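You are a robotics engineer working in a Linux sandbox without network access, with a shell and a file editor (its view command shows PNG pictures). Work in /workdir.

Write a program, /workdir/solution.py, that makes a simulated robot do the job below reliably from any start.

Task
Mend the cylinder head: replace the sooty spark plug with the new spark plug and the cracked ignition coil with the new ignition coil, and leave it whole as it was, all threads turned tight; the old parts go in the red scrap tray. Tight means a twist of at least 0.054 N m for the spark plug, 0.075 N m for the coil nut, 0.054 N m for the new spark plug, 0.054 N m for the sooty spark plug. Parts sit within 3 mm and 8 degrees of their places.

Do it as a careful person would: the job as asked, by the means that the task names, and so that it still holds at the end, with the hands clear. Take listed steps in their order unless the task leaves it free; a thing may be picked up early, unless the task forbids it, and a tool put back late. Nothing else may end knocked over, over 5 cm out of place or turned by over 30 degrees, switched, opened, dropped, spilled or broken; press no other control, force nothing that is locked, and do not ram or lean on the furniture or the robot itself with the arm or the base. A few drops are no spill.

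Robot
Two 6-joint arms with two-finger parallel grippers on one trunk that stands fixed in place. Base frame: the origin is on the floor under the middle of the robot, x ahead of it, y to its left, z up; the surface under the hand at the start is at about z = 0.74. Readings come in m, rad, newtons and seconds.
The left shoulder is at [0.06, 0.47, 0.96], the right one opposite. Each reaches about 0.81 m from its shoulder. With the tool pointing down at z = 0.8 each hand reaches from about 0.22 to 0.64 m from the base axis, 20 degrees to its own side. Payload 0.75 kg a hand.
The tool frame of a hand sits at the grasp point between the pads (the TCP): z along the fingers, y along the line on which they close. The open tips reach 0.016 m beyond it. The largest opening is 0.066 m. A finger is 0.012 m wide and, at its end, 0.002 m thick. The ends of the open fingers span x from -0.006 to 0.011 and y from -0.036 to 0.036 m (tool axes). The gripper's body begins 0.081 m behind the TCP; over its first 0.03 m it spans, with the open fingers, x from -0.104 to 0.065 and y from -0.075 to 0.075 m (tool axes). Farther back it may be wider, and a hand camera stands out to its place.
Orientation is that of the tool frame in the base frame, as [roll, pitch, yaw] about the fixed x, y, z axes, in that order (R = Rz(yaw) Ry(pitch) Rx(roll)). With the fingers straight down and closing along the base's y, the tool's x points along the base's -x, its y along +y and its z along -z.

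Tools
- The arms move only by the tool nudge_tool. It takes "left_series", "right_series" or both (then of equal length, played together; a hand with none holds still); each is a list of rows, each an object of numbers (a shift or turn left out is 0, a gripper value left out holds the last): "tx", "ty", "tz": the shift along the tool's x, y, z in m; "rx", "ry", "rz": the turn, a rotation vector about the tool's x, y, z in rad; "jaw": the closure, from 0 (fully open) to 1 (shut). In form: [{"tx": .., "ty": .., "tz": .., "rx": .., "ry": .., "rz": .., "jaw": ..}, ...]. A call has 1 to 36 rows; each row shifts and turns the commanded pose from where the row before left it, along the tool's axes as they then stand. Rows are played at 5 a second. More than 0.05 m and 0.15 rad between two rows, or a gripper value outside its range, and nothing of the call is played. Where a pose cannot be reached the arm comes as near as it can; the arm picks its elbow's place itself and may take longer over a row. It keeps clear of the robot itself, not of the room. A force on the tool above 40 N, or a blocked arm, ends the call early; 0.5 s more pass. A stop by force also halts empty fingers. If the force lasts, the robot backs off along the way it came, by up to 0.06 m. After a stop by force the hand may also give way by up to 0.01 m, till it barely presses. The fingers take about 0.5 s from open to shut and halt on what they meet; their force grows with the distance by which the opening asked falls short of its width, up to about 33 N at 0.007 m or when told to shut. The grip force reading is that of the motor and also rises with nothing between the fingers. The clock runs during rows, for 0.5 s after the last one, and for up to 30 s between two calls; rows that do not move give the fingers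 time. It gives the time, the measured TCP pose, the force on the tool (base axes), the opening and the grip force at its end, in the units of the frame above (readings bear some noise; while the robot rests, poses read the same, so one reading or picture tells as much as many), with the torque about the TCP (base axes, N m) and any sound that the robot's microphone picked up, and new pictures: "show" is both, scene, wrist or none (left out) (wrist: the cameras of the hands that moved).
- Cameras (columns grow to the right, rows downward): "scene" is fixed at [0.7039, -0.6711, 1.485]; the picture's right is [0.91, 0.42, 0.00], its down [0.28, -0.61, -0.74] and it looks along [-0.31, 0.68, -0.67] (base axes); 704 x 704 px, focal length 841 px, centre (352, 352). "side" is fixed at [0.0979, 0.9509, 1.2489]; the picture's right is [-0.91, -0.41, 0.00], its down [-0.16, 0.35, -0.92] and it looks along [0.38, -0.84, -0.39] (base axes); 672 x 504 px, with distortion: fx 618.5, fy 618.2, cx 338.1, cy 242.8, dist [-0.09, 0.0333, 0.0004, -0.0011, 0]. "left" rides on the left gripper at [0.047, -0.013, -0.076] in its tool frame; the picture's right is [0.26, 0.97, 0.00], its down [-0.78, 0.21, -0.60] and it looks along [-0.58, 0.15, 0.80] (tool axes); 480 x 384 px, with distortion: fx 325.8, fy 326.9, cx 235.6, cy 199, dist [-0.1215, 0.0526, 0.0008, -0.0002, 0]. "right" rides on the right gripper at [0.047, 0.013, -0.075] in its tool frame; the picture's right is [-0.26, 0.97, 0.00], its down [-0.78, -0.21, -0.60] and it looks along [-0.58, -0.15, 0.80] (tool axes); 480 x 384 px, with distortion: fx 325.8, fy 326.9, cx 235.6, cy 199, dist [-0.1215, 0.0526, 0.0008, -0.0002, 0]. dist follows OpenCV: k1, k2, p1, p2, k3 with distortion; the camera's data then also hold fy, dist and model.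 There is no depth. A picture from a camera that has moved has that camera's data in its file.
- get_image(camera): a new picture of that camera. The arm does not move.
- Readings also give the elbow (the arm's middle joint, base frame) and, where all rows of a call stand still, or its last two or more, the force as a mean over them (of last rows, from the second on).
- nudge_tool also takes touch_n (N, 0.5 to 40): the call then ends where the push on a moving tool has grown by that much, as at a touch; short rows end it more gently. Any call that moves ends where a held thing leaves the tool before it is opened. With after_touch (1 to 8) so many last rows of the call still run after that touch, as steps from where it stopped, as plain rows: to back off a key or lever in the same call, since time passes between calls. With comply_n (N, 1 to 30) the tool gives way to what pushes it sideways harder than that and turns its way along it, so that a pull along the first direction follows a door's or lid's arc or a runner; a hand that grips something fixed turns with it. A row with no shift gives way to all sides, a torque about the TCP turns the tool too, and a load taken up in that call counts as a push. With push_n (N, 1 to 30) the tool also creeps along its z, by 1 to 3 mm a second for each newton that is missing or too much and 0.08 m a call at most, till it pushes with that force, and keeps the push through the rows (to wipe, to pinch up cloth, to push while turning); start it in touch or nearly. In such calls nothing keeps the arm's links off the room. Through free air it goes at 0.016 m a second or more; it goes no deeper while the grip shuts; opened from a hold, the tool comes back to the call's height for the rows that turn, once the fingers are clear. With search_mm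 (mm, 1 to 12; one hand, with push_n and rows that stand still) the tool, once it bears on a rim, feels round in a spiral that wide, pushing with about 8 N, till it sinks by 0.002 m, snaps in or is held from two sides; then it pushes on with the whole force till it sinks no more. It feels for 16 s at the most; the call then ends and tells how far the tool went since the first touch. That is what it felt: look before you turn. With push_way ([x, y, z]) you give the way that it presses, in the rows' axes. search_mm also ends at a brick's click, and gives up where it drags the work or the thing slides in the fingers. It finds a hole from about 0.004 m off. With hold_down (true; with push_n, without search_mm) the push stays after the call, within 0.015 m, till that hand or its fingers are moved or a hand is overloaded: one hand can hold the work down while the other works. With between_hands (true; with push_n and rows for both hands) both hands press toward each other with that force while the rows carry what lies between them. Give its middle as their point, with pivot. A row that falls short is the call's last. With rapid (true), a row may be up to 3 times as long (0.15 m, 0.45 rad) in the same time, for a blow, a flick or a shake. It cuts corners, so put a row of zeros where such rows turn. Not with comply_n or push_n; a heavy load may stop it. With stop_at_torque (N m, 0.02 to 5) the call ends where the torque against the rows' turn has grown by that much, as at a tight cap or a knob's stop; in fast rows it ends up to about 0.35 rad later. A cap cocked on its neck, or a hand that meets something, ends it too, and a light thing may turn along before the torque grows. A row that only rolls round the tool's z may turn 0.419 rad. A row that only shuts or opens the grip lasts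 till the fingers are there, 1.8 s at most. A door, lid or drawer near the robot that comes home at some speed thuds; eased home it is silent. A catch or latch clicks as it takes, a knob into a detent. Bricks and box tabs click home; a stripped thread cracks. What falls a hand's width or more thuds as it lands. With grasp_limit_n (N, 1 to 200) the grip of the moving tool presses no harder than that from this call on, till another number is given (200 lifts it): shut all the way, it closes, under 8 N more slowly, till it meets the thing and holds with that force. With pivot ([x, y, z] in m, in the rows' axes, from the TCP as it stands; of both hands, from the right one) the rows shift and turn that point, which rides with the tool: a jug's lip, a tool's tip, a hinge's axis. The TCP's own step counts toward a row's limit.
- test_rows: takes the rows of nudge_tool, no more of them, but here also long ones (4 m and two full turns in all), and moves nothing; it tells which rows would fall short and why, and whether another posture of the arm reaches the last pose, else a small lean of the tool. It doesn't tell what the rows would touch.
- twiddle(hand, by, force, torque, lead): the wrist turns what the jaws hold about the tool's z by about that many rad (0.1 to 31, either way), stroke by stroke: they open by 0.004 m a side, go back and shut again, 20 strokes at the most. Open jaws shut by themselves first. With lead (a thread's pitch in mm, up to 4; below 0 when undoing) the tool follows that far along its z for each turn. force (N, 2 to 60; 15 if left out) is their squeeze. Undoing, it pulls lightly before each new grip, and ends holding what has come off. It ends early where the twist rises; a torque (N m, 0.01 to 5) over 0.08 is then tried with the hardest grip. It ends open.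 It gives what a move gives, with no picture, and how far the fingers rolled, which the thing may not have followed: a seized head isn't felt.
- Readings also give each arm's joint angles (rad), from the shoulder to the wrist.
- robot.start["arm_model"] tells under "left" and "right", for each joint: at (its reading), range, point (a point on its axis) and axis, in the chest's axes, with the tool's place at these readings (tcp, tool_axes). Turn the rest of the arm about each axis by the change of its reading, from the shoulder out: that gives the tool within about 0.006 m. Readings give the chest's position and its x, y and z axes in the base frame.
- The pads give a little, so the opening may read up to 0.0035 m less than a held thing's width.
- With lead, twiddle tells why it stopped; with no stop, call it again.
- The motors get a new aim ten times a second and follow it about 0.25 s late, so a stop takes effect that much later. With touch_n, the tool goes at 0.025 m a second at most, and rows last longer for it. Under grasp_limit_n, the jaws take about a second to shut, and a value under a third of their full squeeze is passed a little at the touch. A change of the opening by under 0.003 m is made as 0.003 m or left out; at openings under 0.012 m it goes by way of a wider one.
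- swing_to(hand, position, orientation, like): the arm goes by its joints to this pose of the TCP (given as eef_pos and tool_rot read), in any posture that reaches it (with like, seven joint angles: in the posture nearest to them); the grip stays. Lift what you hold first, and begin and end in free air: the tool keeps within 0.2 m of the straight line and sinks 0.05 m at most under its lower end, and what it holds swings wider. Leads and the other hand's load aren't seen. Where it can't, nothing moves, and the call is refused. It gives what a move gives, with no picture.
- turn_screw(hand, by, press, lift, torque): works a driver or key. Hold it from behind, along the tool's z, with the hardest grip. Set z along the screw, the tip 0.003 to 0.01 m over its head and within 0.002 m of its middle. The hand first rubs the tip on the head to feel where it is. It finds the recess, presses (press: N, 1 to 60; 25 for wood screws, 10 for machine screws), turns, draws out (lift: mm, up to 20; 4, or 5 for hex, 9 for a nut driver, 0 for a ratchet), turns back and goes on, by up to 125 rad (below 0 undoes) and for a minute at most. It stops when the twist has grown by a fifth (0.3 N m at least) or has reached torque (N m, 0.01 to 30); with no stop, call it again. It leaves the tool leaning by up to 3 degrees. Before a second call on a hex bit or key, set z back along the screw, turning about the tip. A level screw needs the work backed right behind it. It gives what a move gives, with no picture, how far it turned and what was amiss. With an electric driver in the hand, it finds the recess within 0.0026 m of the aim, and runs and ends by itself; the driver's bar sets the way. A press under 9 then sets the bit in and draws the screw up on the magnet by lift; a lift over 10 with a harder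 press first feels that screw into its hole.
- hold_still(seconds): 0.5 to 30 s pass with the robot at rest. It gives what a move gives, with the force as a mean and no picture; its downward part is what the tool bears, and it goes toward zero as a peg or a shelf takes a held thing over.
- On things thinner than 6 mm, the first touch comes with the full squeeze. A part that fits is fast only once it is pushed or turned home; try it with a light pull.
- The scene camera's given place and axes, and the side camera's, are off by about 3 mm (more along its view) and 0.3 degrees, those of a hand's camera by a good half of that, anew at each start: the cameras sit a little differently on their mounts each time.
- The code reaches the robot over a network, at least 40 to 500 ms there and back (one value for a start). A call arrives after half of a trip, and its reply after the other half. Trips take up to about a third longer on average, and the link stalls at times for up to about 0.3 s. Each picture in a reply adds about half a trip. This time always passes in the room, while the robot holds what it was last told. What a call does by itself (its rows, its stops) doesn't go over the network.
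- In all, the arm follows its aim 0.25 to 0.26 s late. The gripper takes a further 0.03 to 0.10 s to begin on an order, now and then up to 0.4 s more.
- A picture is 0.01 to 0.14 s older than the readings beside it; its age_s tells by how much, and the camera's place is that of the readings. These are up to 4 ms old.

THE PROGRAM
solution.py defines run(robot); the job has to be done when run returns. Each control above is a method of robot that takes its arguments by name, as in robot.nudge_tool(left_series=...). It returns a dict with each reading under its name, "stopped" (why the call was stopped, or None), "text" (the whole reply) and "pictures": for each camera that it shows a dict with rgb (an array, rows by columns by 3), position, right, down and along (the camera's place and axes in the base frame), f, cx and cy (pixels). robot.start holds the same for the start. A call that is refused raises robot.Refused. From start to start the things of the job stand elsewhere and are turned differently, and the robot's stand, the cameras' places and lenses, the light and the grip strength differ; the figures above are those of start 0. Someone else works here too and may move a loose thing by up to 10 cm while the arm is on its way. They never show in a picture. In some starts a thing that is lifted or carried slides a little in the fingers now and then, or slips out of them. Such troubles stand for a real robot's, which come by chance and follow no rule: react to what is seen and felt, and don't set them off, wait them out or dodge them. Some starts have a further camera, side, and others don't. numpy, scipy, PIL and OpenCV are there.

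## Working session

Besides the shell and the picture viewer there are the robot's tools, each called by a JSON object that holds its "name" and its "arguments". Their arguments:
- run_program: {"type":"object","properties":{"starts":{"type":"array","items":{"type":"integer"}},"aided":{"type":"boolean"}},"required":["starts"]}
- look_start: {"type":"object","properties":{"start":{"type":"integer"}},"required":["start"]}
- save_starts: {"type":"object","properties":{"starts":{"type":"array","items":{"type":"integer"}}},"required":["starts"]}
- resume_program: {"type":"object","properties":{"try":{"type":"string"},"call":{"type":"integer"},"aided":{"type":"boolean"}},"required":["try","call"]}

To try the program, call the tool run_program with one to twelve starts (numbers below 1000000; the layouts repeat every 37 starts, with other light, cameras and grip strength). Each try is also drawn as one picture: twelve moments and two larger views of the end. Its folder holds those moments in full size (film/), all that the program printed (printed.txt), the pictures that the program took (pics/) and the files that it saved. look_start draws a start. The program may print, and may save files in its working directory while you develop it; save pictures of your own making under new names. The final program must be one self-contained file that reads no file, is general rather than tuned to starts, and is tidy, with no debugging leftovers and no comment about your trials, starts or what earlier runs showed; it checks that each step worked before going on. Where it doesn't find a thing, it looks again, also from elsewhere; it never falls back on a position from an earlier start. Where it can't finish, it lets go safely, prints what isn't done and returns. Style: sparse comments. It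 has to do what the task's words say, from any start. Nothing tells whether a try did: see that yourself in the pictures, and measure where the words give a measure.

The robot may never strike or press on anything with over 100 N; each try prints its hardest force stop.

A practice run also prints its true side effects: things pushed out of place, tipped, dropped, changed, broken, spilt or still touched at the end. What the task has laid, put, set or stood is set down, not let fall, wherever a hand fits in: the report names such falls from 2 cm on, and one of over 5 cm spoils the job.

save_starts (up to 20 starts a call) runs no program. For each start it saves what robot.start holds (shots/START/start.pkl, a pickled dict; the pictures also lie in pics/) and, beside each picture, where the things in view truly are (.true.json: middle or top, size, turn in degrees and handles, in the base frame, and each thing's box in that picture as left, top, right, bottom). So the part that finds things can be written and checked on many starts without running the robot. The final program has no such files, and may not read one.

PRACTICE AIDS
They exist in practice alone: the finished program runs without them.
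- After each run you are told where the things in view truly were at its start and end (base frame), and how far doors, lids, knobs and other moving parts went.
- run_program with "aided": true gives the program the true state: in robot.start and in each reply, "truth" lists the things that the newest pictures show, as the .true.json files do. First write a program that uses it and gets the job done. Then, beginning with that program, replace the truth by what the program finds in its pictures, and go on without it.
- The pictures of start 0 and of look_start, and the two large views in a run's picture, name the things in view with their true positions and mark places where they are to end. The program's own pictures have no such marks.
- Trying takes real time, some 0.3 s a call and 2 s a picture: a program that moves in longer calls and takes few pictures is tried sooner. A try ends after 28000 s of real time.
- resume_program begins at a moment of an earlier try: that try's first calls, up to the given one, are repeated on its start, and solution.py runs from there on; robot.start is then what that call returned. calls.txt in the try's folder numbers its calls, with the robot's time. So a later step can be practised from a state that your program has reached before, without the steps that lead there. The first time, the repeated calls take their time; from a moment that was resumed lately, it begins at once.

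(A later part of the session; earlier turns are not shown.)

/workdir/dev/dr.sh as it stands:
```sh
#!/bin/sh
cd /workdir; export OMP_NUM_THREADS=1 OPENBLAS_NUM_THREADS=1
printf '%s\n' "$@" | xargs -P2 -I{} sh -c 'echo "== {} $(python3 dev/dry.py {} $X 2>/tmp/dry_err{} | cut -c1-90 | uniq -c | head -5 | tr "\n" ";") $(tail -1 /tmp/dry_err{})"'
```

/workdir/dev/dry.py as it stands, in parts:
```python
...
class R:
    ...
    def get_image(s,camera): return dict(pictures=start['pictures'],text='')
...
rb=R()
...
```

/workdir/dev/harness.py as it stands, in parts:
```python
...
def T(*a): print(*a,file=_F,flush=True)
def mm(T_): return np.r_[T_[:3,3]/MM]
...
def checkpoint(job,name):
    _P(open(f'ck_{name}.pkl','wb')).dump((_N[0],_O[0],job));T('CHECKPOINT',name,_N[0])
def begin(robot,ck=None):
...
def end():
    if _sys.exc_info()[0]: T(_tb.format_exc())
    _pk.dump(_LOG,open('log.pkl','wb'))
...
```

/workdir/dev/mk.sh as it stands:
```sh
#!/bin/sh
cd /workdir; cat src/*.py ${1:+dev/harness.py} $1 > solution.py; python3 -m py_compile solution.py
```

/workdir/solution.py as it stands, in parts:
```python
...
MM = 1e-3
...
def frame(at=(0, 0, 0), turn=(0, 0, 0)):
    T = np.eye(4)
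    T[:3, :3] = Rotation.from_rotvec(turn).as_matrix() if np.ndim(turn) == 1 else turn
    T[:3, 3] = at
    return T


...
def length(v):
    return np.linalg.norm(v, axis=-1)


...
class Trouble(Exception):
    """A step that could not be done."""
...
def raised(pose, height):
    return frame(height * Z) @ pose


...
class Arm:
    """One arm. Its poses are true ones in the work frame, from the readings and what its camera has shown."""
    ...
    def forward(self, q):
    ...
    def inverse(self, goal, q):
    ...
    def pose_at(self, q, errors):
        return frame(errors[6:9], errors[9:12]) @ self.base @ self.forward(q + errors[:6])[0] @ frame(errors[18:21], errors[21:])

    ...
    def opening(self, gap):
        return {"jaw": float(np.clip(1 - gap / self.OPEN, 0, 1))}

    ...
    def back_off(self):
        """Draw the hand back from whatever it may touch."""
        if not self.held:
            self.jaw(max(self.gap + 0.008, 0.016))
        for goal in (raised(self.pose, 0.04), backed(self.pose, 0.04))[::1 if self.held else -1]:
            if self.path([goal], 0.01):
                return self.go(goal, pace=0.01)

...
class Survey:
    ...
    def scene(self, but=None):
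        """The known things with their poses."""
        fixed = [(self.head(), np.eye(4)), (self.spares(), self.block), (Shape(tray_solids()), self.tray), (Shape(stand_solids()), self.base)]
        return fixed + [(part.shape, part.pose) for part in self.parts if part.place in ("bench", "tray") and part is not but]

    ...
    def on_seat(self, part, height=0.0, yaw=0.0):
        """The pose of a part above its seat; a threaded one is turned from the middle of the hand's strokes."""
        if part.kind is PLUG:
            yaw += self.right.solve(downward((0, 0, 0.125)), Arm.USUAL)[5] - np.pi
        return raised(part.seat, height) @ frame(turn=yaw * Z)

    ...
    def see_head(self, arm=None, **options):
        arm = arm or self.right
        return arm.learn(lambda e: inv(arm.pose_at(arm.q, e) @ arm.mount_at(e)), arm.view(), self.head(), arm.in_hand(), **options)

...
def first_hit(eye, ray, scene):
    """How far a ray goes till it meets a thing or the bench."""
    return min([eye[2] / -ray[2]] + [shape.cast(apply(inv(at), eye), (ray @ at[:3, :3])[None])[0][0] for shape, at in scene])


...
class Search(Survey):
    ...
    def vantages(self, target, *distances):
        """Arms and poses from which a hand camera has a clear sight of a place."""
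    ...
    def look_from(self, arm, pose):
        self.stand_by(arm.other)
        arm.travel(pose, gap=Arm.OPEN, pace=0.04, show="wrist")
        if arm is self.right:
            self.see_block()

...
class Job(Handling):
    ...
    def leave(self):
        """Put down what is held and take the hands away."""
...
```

{"name": "run_program", "arguments": {"starts": [200,201,202,203,204,205,206,207,208,209,210,211], "aided": false}}

```text
start 200: the program ran to its end; ended at 761 s after 278 calls; force stops 0; side effects: none; picture: runs/017_start200/film.png
truly, at the start (base frame, m): cylinder head middle [0.405, -0.055, 0.814], turned -90.0 degrees; spark plug middle [0.383, 0.027, 0.834], turned -90.0 degrees; ignition coil middle [0.378, 0.024, 0.871], turned -90.0 degrees; coil nut middle [0.352, 0.005, 0.886], turned -90.0 degrees; spark plug middle [0.383, -0.055, 0.834], turned -90.0 degrees; ignition coil middle [0.378, -0.058, 0.871], turned -90.0 degrees; coil nut middle [0.352, -0.077, 0.886], turned -90.0 degrees; new spark plug middle [0.336, -0.308, 0.781], turned -61.0 degrees; new ignition coil middle [0.364, -0.368, 0.778], turned -61.0 degrees; coil nut middle [0.352, -0.159, 0.886], turned -90.0 degrees; sooty spark plug middle [0.383, -0.137, 0.834], turned -90.0 degrees; cracked ignition coil middle [0.378, -0.14, 0.871], turned -90.0 degrees; red scrap tray top [0.34, 0.225, 0.744], turned -90.0 degrees; red scrap tray middle [0.34, 0.225, 0.755], turned -90.0 degrees; spares block middle [0.354, -0.339, 0.754], turned -61.0 degrees
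truly, at the end (base frame, m): cylinder head middle [0.405, -0.055, 0.814], turned -90.0 degrees; spark plug middle [0.383, 0.027, 0.834], turned -90.0 degrees; ignition coil middle [0.378, 0.024, 0.871], turned -90.0 degrees; coil nut middle [0.352, 0.005, 0.886], turned -90.0 degrees; spark plug middle [0.383, -0.055, 0.834], turned -90.0 degrees; ignition coil middle [0.378, -0.058, 0.871], turned -90.0 degrees; coil nut middle [0.352, -0.077, 0.886], turned -90.0 degrees; new spark plug middle [0.383, -0.137, 0.834], turned -15.0 degrees; new ignition coil middle [0.378, -0.14, 0.871], turned -90.0 degrees; coil nut middle [0.352, -0.159, 0.886], turned -62.0 degrees; sooty spark plug middle [0.339, 0.188, 0.751], turned 45.0 degrees; cracked ignition coil middle [0.339, 0.262, 0.76], turned -127.0 degrees; red scrap tray top [0.34, 0.225, 0.744], turned -90.0 degrees; spares block middle [0.353, -0.34, 0.754], turned -61.0 degrees; red scrap tray middle [0.34, 0.225, 0.755], turned -90.0 degrees; leaflet middle [0.635, 0.265, 0.873], turned -86.0 degrees
Done: the new spark plug and coil are fitted, the threads are tight, and the old parts lie in the tray.

start 201: the program ran to its end; ended at 763 s after 312 calls; force stops 0; side effects: none; picture: runs/017_start201/film.png
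truly, at the start (base frame, m): cylinder head middle [0.405, -0.055, 0.814], turned -90.0 degrees; spark plug middle [0.383, 0.027, 0.834], turned -90.0 degrees; ignition coil middle [0.378, 0.024, 0.871], turned -90.0 degrees; coil nut middle [0.352, 0.005, 0.886], turned -90.0 degrees; spark plug middle [0.383, -0.055, 0.834], turned -90.0 degrees; ignition coil middle [0.378, -0.058, 0.871], turned -90.0 degrees; coil nut middle [0.352, -0.077, 0.886], turned -90.0 degrees; new spark plug middle [0.399, -0.24, 0.781], turned -99.0 degrees; new ignition coil middle [0.385, -0.305, 0.778], turned -99.0 degrees; coil nut middle [0.352, -0.159, 0.886], turned -90.0 degrees; sooty spark plug middle [0.383, -0.137, 0.834], turned -90.0 degrees; cracked ignition coil middle [0.378, -0.14, 0.871], turned -90.0 degrees; red scrap tray top [0.34, 0.225, 0.744], turned -90.0 degrees; spares block middle [0.394, -0.275, 0.754], turned -99.0 degrees; red scrap tray middle [0.34, 0.225, 0.755], turned -90.0 degrees; leaflet middle [0.587, 0.195, 0.873], turned -76.0 degrees
truly, at the end (base frame, m): cylinder head middle [0.405, -0.055, 0.814], turned -90.0 degrees; spark plug middle [0.383, 0.027, 0.834], turned -90.0 degrees; ignition coil middle [0.378, 0.024, 0.871], turned -90.0 degrees; coil nut middle [0.352, 0.005, 0.886], turned -90.0 degrees; spark plug middle [0.383, -0.055, 0.834], turned -90.0 degrees; ignition coil middle [0.378, -0.058, 0.871], turned -90.0 degrees; coil nut middle [0.352, -0.077, 0.886], turned -90.0 degrees; new spark plug middle [0.383, -0.137, 0.834], turned -51.0 degrees; new ignition coil middle [0.378, -0.14, 0.871], turned -89.0 degrees; coil nut middle [0.352, -0.159, 0.886], turned -62.0 degrees; sooty spark plug middle [0.34,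 0.186, 0.751], turned 45.0 degrees; cracked ignition coil middle [0.34, 0.261, 0.76], turned -126.0 degrees; red scrap tray top [0.34, 0.225, 0.744], turned -90.0 degrees; spares block middle [0.393, -0.277, 0.754], turned -99.0 degrees; red scrap tray middle [0.34, 0.225, 0.755], turned -90.0 degrees; leaflet middle [0.587, 0.195, 0.873], turned -76.0 degrees
Done: the new spark plug and coil are fitted, the threads are tight, and the old parts lie in the tray.

start 202: the program ran to its end; ended at 798 s after 276 calls; force stops 0; side effects: none; picture: runs/017_start202/film.png
truly, at the start (base frame, m): cylinder head middle [0.405, -0.055, 0.814], turned -90.0 degrees; spark plug middle [0.383, 0.027, 0.834], turned -90.0 degrees; ignition coil middle [0.378, 0.024, 0.871], turned -90.0 degrees; coil nut middle [0.352, 0.005, 0.886], turned -90.0 degrees; spark plug middle [0.383, -0.055, 0.834], turned -90.0 degrees; ignition coil middle [0.378, -0.058, 0.871], turned -90.0 degrees; coil nut middle [0.352, -0.077, 0.886], turned -90.0 degrees; new spark plug middle [0.358, -0.329, 0.781], turned -70.0 degrees; new ignition coil middle [0.376, -0.393, 0.778], turned -70.0 degrees; coil nut middle [0.352, -0.159, 0.886], turned -90.0 degrees; sooty spark plug middle [0.383, -0.137, 0.834], turned -90.0 degrees; cracked ignition coil middle [0.378, -0.14, 0.871], turned -90.0 degrees; red scrap tray top [0.34, 0.225, 0.744], turned -90.0 degrees; red scrap tray middle [0.34, 0.225, 0.755], turned -90.0 degrees; spares block middle [0.37, -0.362, 0.754], turned -70.0 degrees; leaflet middle [0.583, 0.294, 0.873], turned -104.0 degrees
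truly, at the end (base frame, m): cylinder head middle [0.405, -0.055, 0.814], turned -90.0 degrees; spark plug middle [0.383, 0.027, 0.834], turned -90.0 degrees; ignition coil middle [0.378, 0.024, 0.871], turned -90.0 degrees; coil nut middle [0.352, 0.005, 0.886], turned -90.0 degrees; spark plug middle [0.383, -0.055, 0.834], turned -90.0 degrees; ignition coil middle [0.378, -0.058, 0.871], turned -90.0 degrees; coil nut middle [0.352, -0.077, 0.886], turned -90.0 degrees; new spark plug middle [0.383, -0.137, 0.834], turned -24.0 degrees; new ignition coil middle [0.378, -0.14, 0.871], turned -90.0 degrees; coil nut middle [0.352, -0.159, 0.886], turned -58.0 degrees; sooty spark plug middle [0.34, 0.186, 0.751], turned 42.0 degrees; cracked ignition coil middle [0.339, 0.262, 0.76], turned -128.0 degrees; red scrap tray top [0.34, 0.225, 0.744], turned -90.0 degrees; spares block middle [0.369, -0.363, 0.754], turned -69.0 degrees; leaflet middle [0.583, 0.294, 0.873], turned -104.0 degrees; red scrap tray middle [0.34, 0.225, 0.755], turned -90.0 degrees
Done: the new spark plug and coil are fitted, the threads are tight, and the old parts lie in the tray.

start 203: the program ran to its end; ended at 725 s after 285 calls; force stops 0; side effects: none; picture: runs/017_start203/film.png
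truly, at the start (base frame, m): cylinder head middle [0.455, -0.005, 0.814], turned -90.0 degrees; spark plug middle [0.433, 0.077, 0.834], turned -90.0 degrees; ignition coil middle [0.428, 0.074, 0.871], turned -90.0 degrees; coil nut middle [0.402, 0.055, 0.886], turned -90.0 degrees; spark plug middle [0.433, -0.005, 0.834], turned -90.0 degrees; ignition coil middle [0.428, -0.008, 0.871], turned -90.0 degrees; coil nut middle [0.402, -0.027, 0.886], turned -90.0 degrees; new spark plug middle [0.31, -0.142, 0.781], turned -58.0 degrees; new ignition coil middle [0.341, -0.201, 0.778], turned -58.0 degrees; coil nut middle [0.402, -0.109, 0.886], turned -90.0 degrees; sooty spark plug middle [0.433, -0.087, 0.834], turned -90.0 degrees; cracked ignition coil middle [0.428, -0.09, 0.871], turned -90.0 degrees; red scrap tray top [0.39, 0.275, 0.744], turned -90.0 degrees; spares block middle [0.329, -0.172, 0.754], turned -58.0 degrees; red scrap tray middle [0.39, 0.275, 0.755], turned -90.0 degrees; leaflet middle [0.683, 0.233, 0.873], turned -93.0 degrees
truly, at the end (base frame, m): cylinder head middle [0.455, -0.005, 0.814], turned -90.0 degrees; spark plug middle [0.433, 0.077, 0.834], turned -90.0 degrees; ignition coil middle [0.428, 0.074, 0.871], turned -90.0 degrees; coil nut middle [0.402, 0.055, 0.886], turned -90.0 degrees; spark plug middle [0.433, -0.005, 0.834], turned -90.0 degrees; ignition coil middle [0.428, -0.008, 0.871], turned -90.0 degrees; coil nut middle [0.402, -0.027, 0.886], turned -90.0 degrees; new spark plug middle [0.433, -0.087, 0.834], turned -7.0 degrees; new ignition coil middle [0.428, -0.09, 0.871], turned -89.0 degrees; coil nut middle [0.402, -0.109, 0.886], turned -58.0 degrees; sooty spark plug middle [0.387,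 0.236, 0.751], turned 56.0 degrees; cracked ignition coil middle [0.391, 0.314, 0.76], turned -115.0 degrees; red scrap tray top [0.39, 0.275, 0.744], turned -90.0 degrees; red scrap tray middle [0.39, 0.275, 0.755], turned -90.0 degrees; spares block middle [0.328, -0.174, 0.754], turned -59.0 degrees
Done: the new spark plug and coil are fitted, the threads are tight, and the old parts lie in the tray.

start 204: the program ran to its end; ended at 794 s after 291 calls; force stops 0; side effects: none; picture: runs/017_start204/film.png
truly, at the start (base frame, m): cylinder head middle [0.405, -0.055, 0.814], turned -90.0 degrees; spark plug middle [0.383, 0.027, 0.834], turned -90.0 degrees; ignition coil middle [0.378, 0.024, 0.871], turned -90.0 degrees; coil nut middle [0.352, 0.005, 0.886], turned -90.0 degrees; spark plug middle [0.383, -0.055, 0.834], turned -90.0 degrees; ignition coil middle [0.378, -0.058, 0.871], turned -90.0 degrees; coil nut middle [0.352, -0.077, 0.886], turned -90.0 degrees; new spark plug middle [0.337, -0.318, 0.781], turned -114.0 degrees; new ignition coil middle [0.305, -0.377, 0.778], turned -114.0 degrees; coil nut middle [0.352, -0.159, 0.886], turned -90.0 degrees; sooty spark plug middle [0.383, -0.137, 0.834], turned -90.0 degrees; cracked ignition coil middle [0.378, -0.14, 0.871], turned -90.0 degrees; red scrap tray top [0.34, 0.225, 0.744], turned -90.0 degrees; spares block middle [0.322, -0.351, 0.754], turned -114.0 degrees; red scrap tray middle [0.34, 0.225, 0.755], turned -90.0 degrees; leaflet middle [0.587, 0.293, 0.873], turned -79.0 degrees
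truly, at the end (base frame, m): cylinder head middle [0.405, -0.055, 0.814], turned -90.0 degrees; spark plug middle [0.383, 0.027, 0.834], turned -90.0 degrees; ignition coil middle [0.378, 0.024, 0.871], turned -90.0 degrees; coil nut middle [0.352, 0.005, 0.886], turned -90.0 degrees; spark plug middle [0.383, -0.055, 0.834], turned -90.0 degrees; ignition coil middle [0.378, -0.058, 0.871], turned -90.0 degrees; coil nut middle [0.352, -0.077, 0.886], turned -90.0 degrees; new spark plug middle [0.383, -0.137, 0.834], turned -69.0 degrees; new ignition coil middle [0.378, -0.14, 0.871], turned -90.0 degrees; coil nut middle [0.352, -0.159, 0.886], turned -62.0 degrees; sooty spark plug middle [0.339, 0.188, 0.751], turned 45.0 degrees; cracked ignition coil middle [0.339, 0.262, 0.76], turned -127.0 degrees; red scrap tray top [0.34, 0.225, 0.744], turned -90.0 degrees; spares block middle [0.321, -0.351, 0.754], turned -113.0 degrees; leaflet middle [0.587, 0.293, 0.873], turned -79.0 degrees; red scrap tray middle [0.34, 0.225, 0.755], turned -90.0 degrees
Done: the new spark plug and coil are fitted, the threads are tight, and the old parts lie in the tray.

start 205: the program ran to its end; ended at 699 s after 284 calls; force stops 0; side effects: none; picture: runs/017_start205/film.png
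truly, at the start (base frame, m): cylinder head middle [0.405, -0.055, 0.814], turned -90.0 degrees; spark plug middle [0.383, 0.027, 0.834], turned -90.0 degrees; ignition coil middle [0.378, 0.024, 0.871], turned -90.0 degrees; coil nut middle [0.352, 0.005, 0.886], turned -90.0 degrees; spark plug middle [0.383, -0.055, 0.834], turned -90.0 degrees; ignition coil middle [0.378, -0.058, 0.871], turned -90.0 degrees; coil nut middle [0.352, -0.077, 0.886], turned -90.0 degrees; new spark plug middle [0.387, -0.237, 0.781], turned -77.0 degrees; new ignition coil middle [0.396, -0.303, 0.778], turned -77.0 degrees; coil nut middle [0.352, -0.159, 0.886], turned -90.0 degrees; sooty spark plug middle [0.383, -0.137, 0.834], turned -90.0 degrees; cracked ignition coil middle [0.378, -0.14, 0.871], turned -90.0 degrees; red scrap tray top [0.34, 0.225, 0.744], turned -90.0 degrees; red scrap tray middle [0.34, 0.225, 0.755], turned -90.0 degrees; spares block middle [0.394, -0.272, 0.754], turned -77.0 degrees; leaflet middle [0.622, 0.136, 0.873], turned -81.0 degrees
truly, at the end (base frame, m): cylinder head middle [0.405, -0.055, 0.814], turned -90.0 degrees; spark plug middle [0.383, 0.027, 0.834], turned -90.0 degrees; ignition coil middle [0.378, 0.024, 0.871], turned -90.0 degrees; coil nut middle [0.352, 0.005, 0.886], turned -90.0 degrees; spark plug middle [0.383, -0.055, 0.834], turned -90.0 degrees; ignition coil middle [0.378, -0.058, 0.871], turned -90.0 degrees; coil nut middle [0.352, -0.077, 0.886], turned -90.0 degrees; new spark plug middle [0.383, -0.137, 0.834], turned -32.0 degrees; new ignition coil middle [0.378, -0.14, 0.871], turned -90.0 degrees; coil nut middle [0.352, -0.159, 0.886], turned -61.0 degrees; sooty spark plug middle [0.339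, 0.189, 0.751], turned 44.0 degrees; cracked ignition coil middle [0.339, 0.26, 0.76], turned -128.0 degrees; red scrap tray top [0.34, 0.224, 0.744], turned -90.0 degrees; spares block middle [0.394, -0.273, 0.754], turned -77.0 degrees; red scrap tray middle [0.34, 0.224, 0.755], turned -90.0 degrees
Done: the new spark plug and coil are fitted, the threads are tight, and the old parts lie in the tray.

start 206: the program ran to its end; ended at 1640 s after 273 calls; force stops 0; side effects: none; picture: runs/017_start206/film.png
truly, at the start (base frame, m): cylinder head middle [0.405, -0.055, 0.814], turned -90.0 degrees; spark plug middle [0.383, 0.027, 0.834], turned -90.0 degrees; ignition coil middle [0.378, 0.024, 0.871], turned -90.0 degrees; coil nut middle [0.352, 0.005, 0.886], turned -90.0 degrees; spark plug middle [0.383, -0.055, 0.834], turned -90.0 degrees; ignition coil middle [0.378, -0.058, 0.871], turned -90.0 degrees; coil nut middle [0.352, -0.077, 0.886], turned -90.0 degrees; new spark plug middle [0.433, -0.245, 0.781], turned -95.0 degrees; new ignition coil middle [0.423, -0.311, 0.778], turned -95.0 degrees; coil nut middle [0.352, -0.159, 0.886], turned -90.0 degrees; sooty spark plug middle [0.383, -0.137, 0.834], turned -90.0 degrees; cracked ignition coil middle [0.378, -0.14, 0.871], turned -90.0 degrees; red scrap tray top [0.34, 0.225, 0.744], turned -90.0 degrees; red scrap tray middle [0.34, 0.225, 0.755], turned -90.0 degrees; spares block middle [0.43, -0.281, 0.754], turned -95.0 degrees; leaflet middle [0.629, 0.258, 0.873], turned -90.0 degrees
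truly, at the end (base frame, m): cylinder head middle [0.405, -0.055, 0.814], turned -90.0 degrees; spark plug middle [0.383, 0.027, 0.834], turned -90.0 degrees; ignition coil middle [0.378, 0.024, 0.871], turned -90.0 degrees; coil nut middle [0.352, 0.005, 0.886], turned -90.0 degrees; spark plug middle [0.383, -0.055, 0.834], turned -90.0 degrees; ignition coil middle [0.378, -0.058, 0.871], turned -90.0 degrees; coil nut middle [0.352, -0.077, 0.886], turned -90.0 degrees; new spark plug middle [0.433, -0.245, 0.781], turned -95.0 degrees; new ignition coil middle [0.423, -0.311, 0.778], turned -95.0 degrees; coil nut middle [0.364, -0.417, 0.745], turned 70.0 degrees; sooty spark plug middle [0.383, -0.137, 0.834], turned -90.0 degrees; cracked ignition coil middle [0.382, -0.14, 0.879], turned -85.0 degrees; red scrap tray top [0.34, 0.225, 0.744], turned -90.0 degrees; spares block middle [0.43, -0.281, 0.754], turned -95.0 degrees; red scrap tray middle [0.34, 0.225, 0.755], turned -90.0 degrees; leaflet middle [0.629, 0.258, 0.873], turned -90.0 degrees
Mishap: the cracked ignition coil slipped out of the fingers
Mishap: the cracked ignition coil was not found
Mishap: the cracked ignition coil was not found
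Mishap: the cracked ignition coil was not found
Mishap: the cracked ignition coil was not found
Mishap: the cracked ignition coil was not found
Mishap: the cracked ignition coil was not found
Stopped: the cracked ignition coil could not be dealt with. Not done: remove the cracked ignition coil, remove the sooty spark plug, install the new spark plug, install the new ignition coil, install the coil nut.

start 207: the program ran to its end; ended at 740 s after 283 calls; force stops 0; side effects: none; picture: runs/017_start207/film.png
truly, at the start (base frame, m): cylinder head middle [0.405, -0.105, 0.814], turned -90.0 degrees; spark plug middle [0.383, -0.023, 0.834], turned -90.0 degrees; ignition coil middle [0.378, -0.026, 0.871], turned -90.0 degrees; coil nut middle [0.352, -0.045, 0.886], turned -90.0 degrees; spark plug middle [0.383, -0.105, 0.834], turned -90.0 degrees; ignition coil middle [0.378, -0.108, 0.871], turned -90.0 degrees; coil nut middle [0.352, -0.127, 0.886], turned -90.0 degrees; new spark plug middle [0.329, -0.334, 0.781], turned -69.0 degrees; new ignition coil middle [0.349, -0.398, 0.778], turned -69.0 degrees; coil nut middle [0.352, -0.209, 0.886], turned -90.0 degrees; sooty spark plug middle [0.383, -0.187, 0.834], turned -90.0 degrees; cracked ignition coil middle [0.378, -0.19, 0.871], turned -90.0 degrees; red scrap tray top [0.34, 0.175, 0.744], turned -90.0 degrees; red scrap tray middle [0.34, 0.175, 0.755], turned -90.0 degrees; leaflet middle [0.599, 0.184, 0.873], turned -74.0 degrees; spares block middle [0.342, -0.367, 0.754], turned -69.0 degrees
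truly, at the end (base frame, m): cylinder head middle [0.405, -0.105, 0.814], turned -90.0 degrees; spark plug middle [0.383, -0.023, 0.834], turned -90.0 degrees; ignition coil middle [0.378, -0.026, 0.871], turned -90.0 degrees; coil nut middle [0.352, -0.045, 0.886], turned -90.0 degrees; spark plug middle [0.383, -0.105, 0.834], turned -90.0 degrees; ignition coil middle [0.378, -0.108, 0.871], turned -90.0 degrees; coil nut middle [0.352, -0.127, 0.886], turned -90.0 degrees; new spark plug middle [0.383, -0.187, 0.834], turned -28.0 degrees; new ignition coil middle [0.378, -0.19, 0.871], turned -90.0 degrees; coil nut middle [0.352, -0.209, 0.886], turned -59.0 degrees; sooty spark plug middle [0.339, 0.138, 0.751], turned 40.0 degrees; cracked ignition coil middle [0.339, 0.21, 0.76], turned -133.0 degrees; red scrap tray top [0.34, 0.175, 0.744], turned -90.0 degrees; spares block middle [0.34, -0.368, 0.754], turned -69.0 degrees; red scrap tray middle [0.34, 0.175, 0.755], turned -90.0 degrees; leaflet middle [0.599, 0.184, 0.873], turned -74.0 degrees
Done: the new spark plug and coil are fitted, the threads are tight, and the old parts lie in the tray.

start 208: the program ran to its end; ended at 813 s after 294 calls; force stops 0; side effects: none; picture: runs/017_start208/film.png
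truly, at the start (base frame, m): cylinder head middle [0.505, -0.055, 0.814], turned -90.0 degrees; spark plug middle [0.483, 0.027, 0.834], turned -90.0 degrees; ignition coil middle [0.478, 0.024, 0.871], turned -90.0 degrees; coil nut middle [0.452, 0.005, 0.886], turned -90.0 degrees; spark plug middle [0.483, -0.055, 0.834], turned -90.0 degrees; ignition coil middle [0.478, -0.058, 0.871], turned -90.0 degrees; coil nut middle [0.452, -0.077, 0.886], turned -90.0 degrees; new spark plug middle [0.331, -0.17, 0.781], turned -98.0 degrees; new ignition coil middle [0.317, -0.235, 0.778], turned -98.0 degrees; coil nut middle [0.452, -0.159, 0.886], turned -90.0 degrees; sooty spark plug middle [0.483, -0.137, 0.834], turned -90.0 degrees; cracked ignition coil middle [0.478, -0.14, 0.871], turned -90.0 degrees; red scrap tray top [0.44, 0.225, 0.744], turned -90.0 degrees; spares block middle [0.326, -0.206, 0.754], turned -98.0 degrees; red scrap tray middle [0.44, 0.225, 0.755], turned -90.0 degrees; leaflet middle [0.691, 0.271, 0.873], turned -75.0 degrees
truly, at the end (base frame, m): cylinder head middle [0.505, -0.055, 0.814], turned -90.0 degrees; spark plug middle [0.483, 0.027, 0.834], turned -90.0 degrees; ignition coil middle [0.478, 0.024, 0.871], turned -90.0 degrees; coil nut middle [0.452, 0.005, 0.886], turned -90.0 degrees; spark plug middle [0.483, -0.055, 0.834], turned -90.0 degrees; ignition coil middle [0.478, -0.058, 0.871], turned -90.0 degrees; coil nut middle [0.452, -0.077, 0.886], turned -90.0 degrees; new spark plug middle [0.483, -0.137, 0.834], turned -58.0 degrees; new ignition coil middle [0.478, -0.14, 0.871], turned -89.0 degrees; coil nut middle [0.452, -0.159, 0.886], turned -63.0 degrees; sooty spark plug middle [0.439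, 0.189, 0.751], turned 52.0 degrees; cracked ignition coil middle [0.442, 0.263, 0.76], turned -119.0 degrees; red scrap tray top [0.44, 0.225, 0.744], turned -90.0 degrees; spares block middle [0.324, -0.207, 0.754], turned -98.0 degrees; red scrap tray middle [0.44, 0.225, 0.755], turned -90.0 degrees
Done: the new spark plug and coil are fitted, the threads are tight, and the old parts lie in the tray.

start 209: the program ran to its end; ended at 861 s after 306 calls; force stops 0; side effects: none; picture: runs/017_start209/film.png
truly, at the start (base frame, m): cylinder head middle [0.455, -0.005, 0.814], turned -90.0 degrees; spark plug middle [0.433, 0.077, 0.834], turned -90.0 degrees; ignition coil middle [0.428, 0.074, 0.871], turned -90.0 degrees; coil nut middle [0.402, 0.055, 0.886], turned -90.0 degrees; spark plug middle [0.433, -0.005, 0.834], turned -90.0 degrees; ignition coil middle [0.428, -0.008, 0.871], turned -90.0 degrees; coil nut middle [0.402, -0.027, 0.886], turned -90.0 degrees; new spark plug middle [0.42, -0.242, 0.781], turned -62.0 degrees; new ignition coil middle [0.447, -0.303, 0.778], turned -62.0 degrees; coil nut middle [0.402, -0.109, 0.886], turned -90.0 degrees; sooty spark plug middle [0.433, -0.087, 0.834], turned -90.0 degrees; cracked ignition coil middle [0.428, -0.09, 0.871], turned -90.0 degrees; red scrap tray top [0.39, 0.275, 0.744], turned -90.0 degrees; red scrap tray middle [0.39, 0.275, 0.755], turned -90.0 degrees; spares block middle [0.437, -0.274, 0.754], turned -62.0 degrees
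truly, at the end (base frame, m): cylinder head middle [0.455, -0.005, 0.814], turned -90.0 degrees; spark plug middle [0.433, 0.077, 0.834], turned -90.0 degrees; ignition coil middle [0.428, 0.074, 0.871], turned -90.0 degrees; coil nut middle [0.402, 0.055, 0.886], turned -90.0 degrees; spark plug middle [0.433, -0.005, 0.834], turned -90.0 degrees; ignition coil middle [0.428, -0.008, 0.871], turned -90.0 degrees; coil nut middle [0.402, -0.027, 0.886], turned -90.0 degrees; new spark plug middle [0.433, -0.087, 0.834], turned -5.0 degrees; new ignition coil middle [0.428, -0.09, 0.871], turned -90.0 degrees; coil nut middle [0.402, -0.109, 0.886], turned -2.0 degrees; sooty spark plug middle [0.391, 0.241, 0.751], turned 40.0 degrees; cracked ignition coil middle [0.389, 0.312, 0.76], turned -116.0 degrees; red scrap tray top [0.39, 0.275, 0.744], turned -90.0 degrees; red scrap tray middle [0.39, 0.275, 0.755], turned -90.0 degrees; spares block middle [0.435, -0.275, 0.754], turned -63.0 degrees
Done: the new spark plug and coil are fitted, the threads are tight, and the old parts lie in the tray.

start 210: the program ran to its end; ended at 895 s after 317 calls; force stops 0; side effects: none; picture: runs/017_start210/film.png
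truly, at the start (base frame, m): cylinder head middle [0.405, -0.055, 0.814], turned -90.0 degrees; spark plug middle [0.383, 0.027, 0.834], turned -90.0 degrees; ignition coil middle [0.378, 0.024, 0.871], turned -90.0 degrees; coil nut middle [0.352, 0.005, 0.886], turned -90.0 degrees; spark plug middle [0.383, -0.055, 0.834], turned -90.0 degrees; ignition coil middle [0.378, -0.058, 0.871], turned -90.0 degrees; coil nut middle [0.352, -0.077, 0.886], turned -90.0 degrees; new spark plug middle [0.363, -0.315, 0.781], turned -57.0 degrees; new ignition coil middle [0.394, -0.374, 0.778], turned -57.0 degrees; coil nut middle [0.352, -0.159, 0.886], turned -90.0 degrees; sooty spark plug middle [0.383, -0.137, 0.834], turned -90.0 degrees; cracked ignition coil middle [0.378, -0.14, 0.871], turned -90.0 degrees; red scrap tray top [0.34, 0.225, 0.744], turned -90.0 degrees; spares block middle [0.382, -0.346, 0.754], turned -57.0 degrees; red scrap tray middle [0.34, 0.225, 0.755], turned -90.0 degrees; leaflet middle [0.642, 0.315, 0.873], turned -91.0 degrees
truly, at the end (base frame, m): cylinder head middle [0.405, -0.055, 0.814], turned -90.0 degrees; spark plug middle [0.383, 0.027, 0.834], turned -90.0 degrees; ignition coil middle [0.378, 0.024, 0.871], turned -90.0 degrees; coil nut middle [0.352, 0.005, 0.886], turned -90.0 degrees; spark plug middle [0.383, -0.055, 0.834], turned -90.0 degrees; ignition coil middle [0.378, -0.058, 0.871], turned -90.0 degrees; coil nut middle [0.352, -0.077, 0.886], turned -90.0 degrees; new spark plug middle [0.383, -0.137, 0.834], turned -11.0 degrees; new ignition coil middle [0.378, -0.14, 0.871], turned -90.0 degrees; coil nut middle [0.352, -0.159, 0.886], turned 118.0 degrees; sooty spark plug middle [0.34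, 0.19, 0.751], turned 45.0 degrees; cracked ignition coil middle [0.338, 0.261, 0.76], turned -127.0 degrees; red scrap tray top [0.34, 0.225, 0.744], turned -90.0 degrees; spares block middle [0.38, -0.346, 0.754], turned -58.0 degrees; red scrap tray middle [0.34, 0.225, 0.755], turned -90.0 degrees; leaflet middle [0.642, 0.315, 0.873], turned -91.0 degrees
Mishap: the fingers missed the coil nut
Done: the new spark plug and coil are fitted, the threads are tight, and the old parts lie in the tray.

start 211: the program ran to its end; ended at 751 s after 299 calls; force stops 0; side effects: none; picture: runs/017_start211/film.png
truly, at the start (base frame, m): cylinder head middle [0.505, -0.155, 0.814], turned -90.0 degrees; spark plug middle [0.483, -0.073, 0.834], turned -90.0 degrees; ignition coil middle [0.478, -0.076, 0.871], turned -90.0 degrees; coil nut middle [0.452, -0.095, 0.886], turned -90.0 degrees; spark plug middle [0.483, -0.155, 0.834], turned -90.0 degrees; ignition coil middle [0.478, -0.158, 0.871], turned -90.0 degrees; coil nut middle [0.452, -0.177, 0.886], turned -90.0 degrees; new spark plug middle [0.358, -0.245, 0.781], turned -102.0 degrees; new ignition coil middle [0.34, -0.309, 0.778], turned -102.0 degrees; coil nut middle [0.452, -0.259, 0.886], turned -90.0 degrees; sooty spark plug middle [0.483, -0.237, 0.834], turned -90.0 degrees; cracked ignition coil middle [0.478, -0.24, 0.871], turned -90.0 degrees; red scrap tray top [0.44, 0.125, 0.744], turned -90.0 degrees; red scrap tray middle [0.44, 0.125, 0.755], turned -90.0 degrees; spares block middle [0.351, -0.28, 0.754], turned -102.0 degrees
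truly, at the end (base frame, m): cylinder head middle [0.505, -0.155, 0.814], turned -90.0 degrees; spark plug middle [0.483, -0.073, 0.834], turned -90.0 degrees; ignition coil middle [0.478, -0.076, 0.871], turned -90.0 degrees; coil nut middle [0.452, -0.095, 0.886], turned -90.0 degrees; spark plug middle [0.483, -0.155, 0.834], turned -90.0 degrees; ignition coil middle [0.478, -0.158, 0.871], turned -90.0 degrees; coil nut middle [0.452, -0.177, 0.886], turned -90.0 degrees; new spark plug middle [0.483, -0.237, 0.834], turned -75.0 degrees; new ignition coil middle [0.478, -0.24, 0.871], turned -90.0 degrees; coil nut middle [0.452, -0.259, 0.886], turned -65.0 degrees; sooty spark plug middle [0.444, 0.088, 0.751], turned 45.0 degrees; cracked ignition coil middle [0.443, 0.155, 0.76], turned -132.0 degrees; red scrap tray top [0.439, 0.124, 0.744], turned -90.0 degrees; spares block middle [0.349, -0.282, 0.754], turned -102.0 degrees
Done: the new spark plug and coil are fitted, the threads are tight, and the old parts lie in the tray.
```

```bash
cd /workdir/runs/017_start206; ls; ls pics | head -100 | tr '\n' ' '; ls pics | wc -l; sed -n 66,84p calls.txt | cut -c1-220
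```

```text
calls.txt
film
film.png
pics
printed.txt
solution.py
000_left.json 000_left.png 000_right.json 000_right.png 000_scene.json 000_scene.png 000_side.json 000_side.png 004_right.json 004_right.png 005_right.json 005_right.png 006_right.json 006_right.png 007_right.json 007_right.png 009_right.json 009_right.png 010_right.json 010_right.png 012_right.json 012_right.png 014_right.json 014_right.png 015_right.json 015_right.png 017_left.json 017_left.png 018_left.json 018_left.png 020_left.json 020_left.png 021_left.json 021_left.png 022_left.json 022_left.png 024_left.json 024_left.png 025_left.json 025_left.png 028_right.json 028_right.png 032_right.json 032_right.png 036_right.json 036_right.png 039_right.json 039_right.png 042_right.json 042_right.png 045_right.json 045_right.png 049_right.json 049_right.png 052_right.json 052_right.png 055_right.json 055_right.png 058_right.json 058_right.png 064_right.json 064_right.png 072_right.json 072_right.png 082_right.json 082_right.png 083_right.json 083_right.png 101_right.json 101_right.png 103_right.json 103_right.png 104_right.json 104_right.png 106_right.json 106_right.png 107_right.json 107_right.png 109_right.json 109_right.png 110_right.json 110_right.png 112_right.json 112_right.png 113_right.json 113_right.png 114_right.json 114_right.png 116_right.json 116_right.png 117_right.json 117_right.png 120_left.json 120_left.png 121_left.json 121_left.png 123_left.json 123_left.png 125_right.json 125_right.png 364
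66 212.1 s nudge_tool
67 213.7 s nudge_tool
68 214.9 s nudge_tool
69 217.7 s nudge_tool
70 219.9 s nudge_tool
71 222.0 s nudge_tool
72 223.0 s nudge_tool
73 225.4 s nudge_tool
74 226.6 s nudge_tool
75 229.0 s nudge_tool
76 230.6 s nudge_tool
77 232.9 s nudge_tool
78 237.7 s nudge_tool
79 254.6 s nudge_tool
80 267.1 s nudge_tool
81 281.4 s nudge_tool
82 288.9 s nudge_tool
83 296.4 s nudge_tool
84 300.2 s nudge_tool
```

View /workdir/runs/017_start206/film.png

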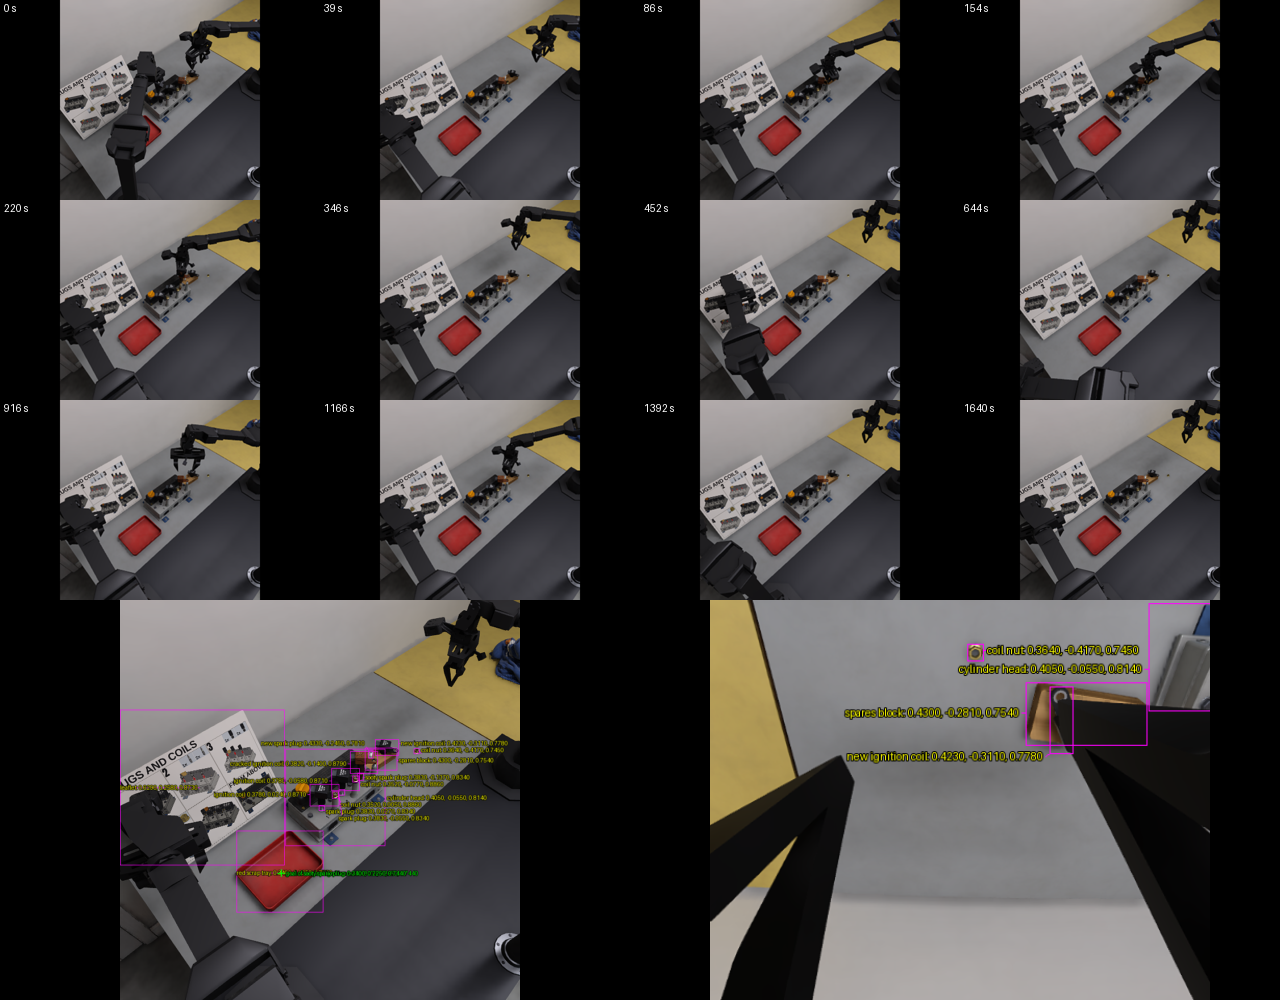

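```bash
cd /workdir/runs/017_start206; sed -n 84,100p calls.txt | tr '\n' ';'; python3 - <<'E'
import cv2,numpy as np
ims=[cv2.imread(f'pics/{n}_right.png') for n in ('082','083','101','103','104','106')]
ims=[(255*(i/255.)**.7).astype(np.uint8) for i in ims]
cv2.imwrite('/workdir/dev/m.png',np.vstack([np.hstack(ims[:3]),np.hstack(ims[3:])]))
E
```

```text
84 300.2 s nudge_tool;85 305.3 s nudge_tool;86 318.2 s nudge_tool;87 330.5 s nudge_tool;88 345.7 s nudge_tool;89 349.2 s nudge_tool;90 352.4 s nudge_tool;91 364.5 s nudge_tool;92 369.5 s nudge_tool;93 379.8 s nudge_tool;94 382.0 s nudge_tool;95 396.2 s nudge_tool;96 410.3 s nudge_tool;97 426.7 s nudge_tool;98 431.3 s nudge_tool;99 436.1 s nudge_tool;100 438.3 s nudge_tool;
```

View /workdir/dev/m.png

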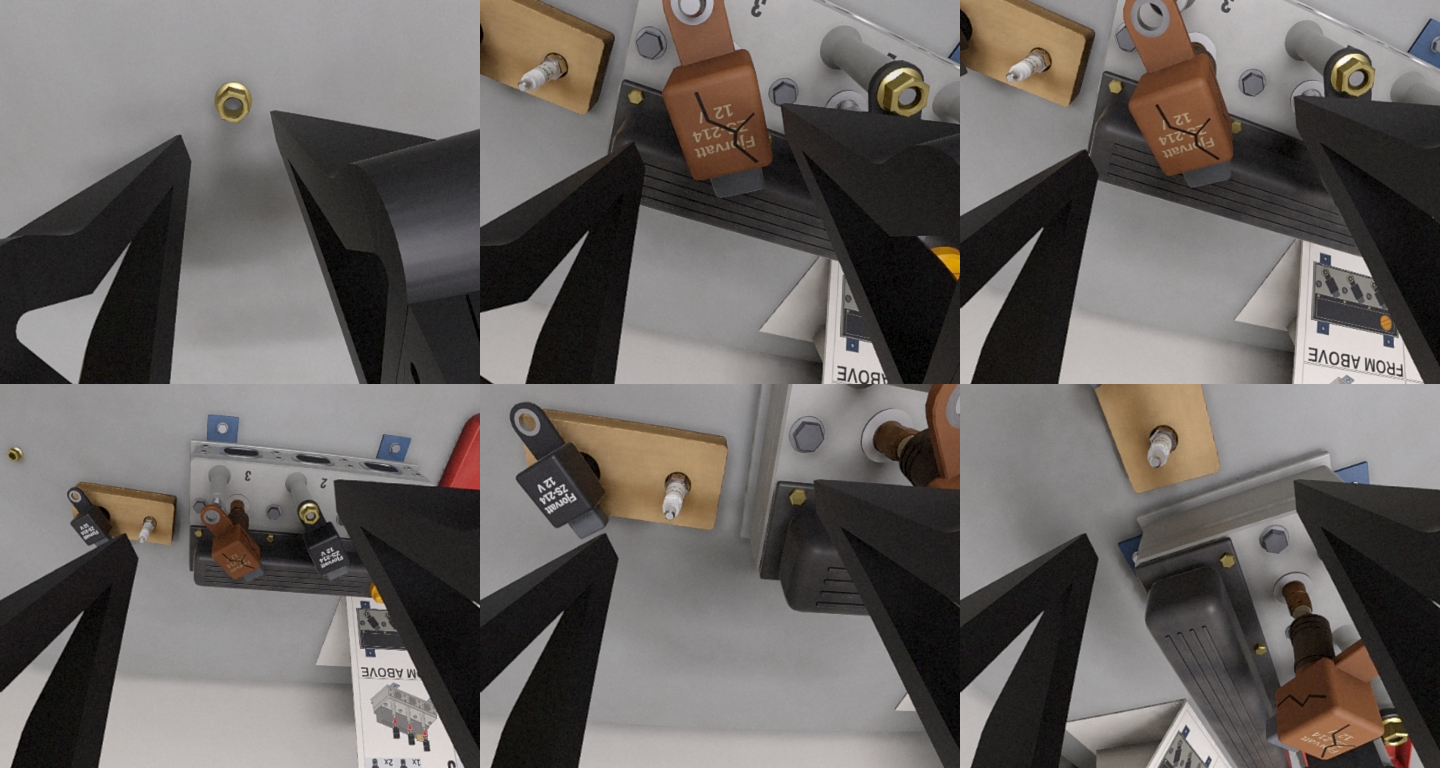

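```bash
cd /workdir; cp solution.py dev/sol017.py
cat > dev/drop.py <<'E'
DROP={}
_send=Arm.send
def _dsend(s,rows,aim,**o):
    part=s.held
    if part and DROP.get(part.name) is not None:
        for k,row in enumerate(rows[:30]):
            DROP[part.name]-=length(np.array([row.get(t,0) for t in('tx','ty','tz')]))
            if DROP[part.name]<0:
                DROP[part.name]=None;rows=[dict(r) for r in rows[:k+2]];rows[k].update(s.opening(s.gap+0.012))
                aim=s.aim;P=s.forward(aim)[0]
                for r in rows: P=P@frame([r.get(t,0) for t in('tx','ty','tz')],[r.get(t,0) for t in('rx','ry','rz')]);aim=s.inverse(P,aim)
                rows+=[{},{},s.opening(0)];T('DROPPING',part.name,mm(s.pose_at(aim,s.errors)@part.pose));break
    return _send(s,rows,aim,**o)
Arm.send=_dsend
def true_of(reply,part):
    for t in reply.get('truth',[]):
        if t['name']==part.name and 'centre' in t:
            c=np.array(t['centre'])-_O[0]
            if not(part.name=='coil nut' and abs(c[2]-.146)<.002 and min(abs(c[1]-.06),abs(c[1]-.142))<.002): return c,t
    return None,None
E
cat dev/drop.py > dev/xd.py; cat >> dev/xd.py <<'E'
def run(robot):
    job=begin(robot);rb=job.right.robot
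    rng=np.random.default_rng(int(rb.start['pictures']['scene']['rgb'].sum()))
    steps=[(job.remove,p) for p in(job.nut,job.old_coil,job.old_plug)]+[(job.install,p) for p in(job.new_plug,job.new_coil,job.nut)]
    first=rng.random()<.5
    try:
        for look in (job.find_head, job.survey_head, job.find_block, job.ready_left, job.find_tray): look()
        for name,(step,part) in zip('abcdef',steps):
            if name=='f' and first: break
            DROP[part.name]=None if name=='a' and not first else rng.uniform(.04,.36 if part.scrap else .3)
            for again in range(3):
                try: step(part);break
                except Trouble as e:
                    T('TROUBLE',e)
                    try:
                        for arm in(job.left,job.right): arm.back_off()
                        if job.right.held or job.left.held: raise Trouble('still held')
                        part.place='lost';last=part.middle*[1,1,0]+.3*Z;last-=first_hit(last,-Z,job.scene())*Z
                        c=None;k=0
                        for arm,pose in itertools.islice(job.vantages(last,.36),2):
                            job.look_from(arm,pose);checkpoint(job,f'{name}{again}_{k}{arm.side[0]}');k+=1
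                            if true_of(arm.reply,part)[0] is not None: c,t=true_of(arm.reply,part)
                        if c is None: c,t=true_of(rb.get_image(camera='scene'),part)
                        T('LANDED',name,part.name,'from',last/MM,'at',None if c is None else c/MM,t)
                        if c is None or c[2]<-.01: break
                        for arm,pose in itertools.islice(job.vantages(c,.19,.25,.31),2):
                            job.look_from(arm,pose);checkpoint(job,f'{name}{again}_{k}{arm.side[0]}');k+=1
                        if part.scrap and length(c[:2])<.012 and c[2]>.07 and t['tilt']<15:
                            job.look_from(job.right,raised(job.on_seat(part)@part.grip,.05));job.see_head();checkpoint(job,f'{name}{again}_sr')
                            part.place='head';part.pose=raised(part.seat,.006);DROP[part.name]=rng.uniform(.09,.3)
                        else: break
                    except Trouble as e: T('TROUBLE2',e);break
            if job.right.held or job.left.held: break
        job.leave()
    finally: end()
E
sh dev/mk.sh dev/xd.py; sh dev/dr.sh 3; grep -E "DROP|LANDED|TROUBLE" /tmp/dry/3/trace.txt | cut -c1-200; tail -5 /tmp/dry_err3
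```

```text
== 3       1 time 413.79999999999137; 
DROPPING coil nut [  27.  -173.   116.5]
DROPPING cracked ignition coil [-118.1  110.8  254.3]
DROPPING sooty spark plug [-133.1    0.   184.8]
DROPPING new spark plug [ -8.3 -10.6 178. ]
DROPPING new ignition coil [ -98.8 -173.4  223.7]
```

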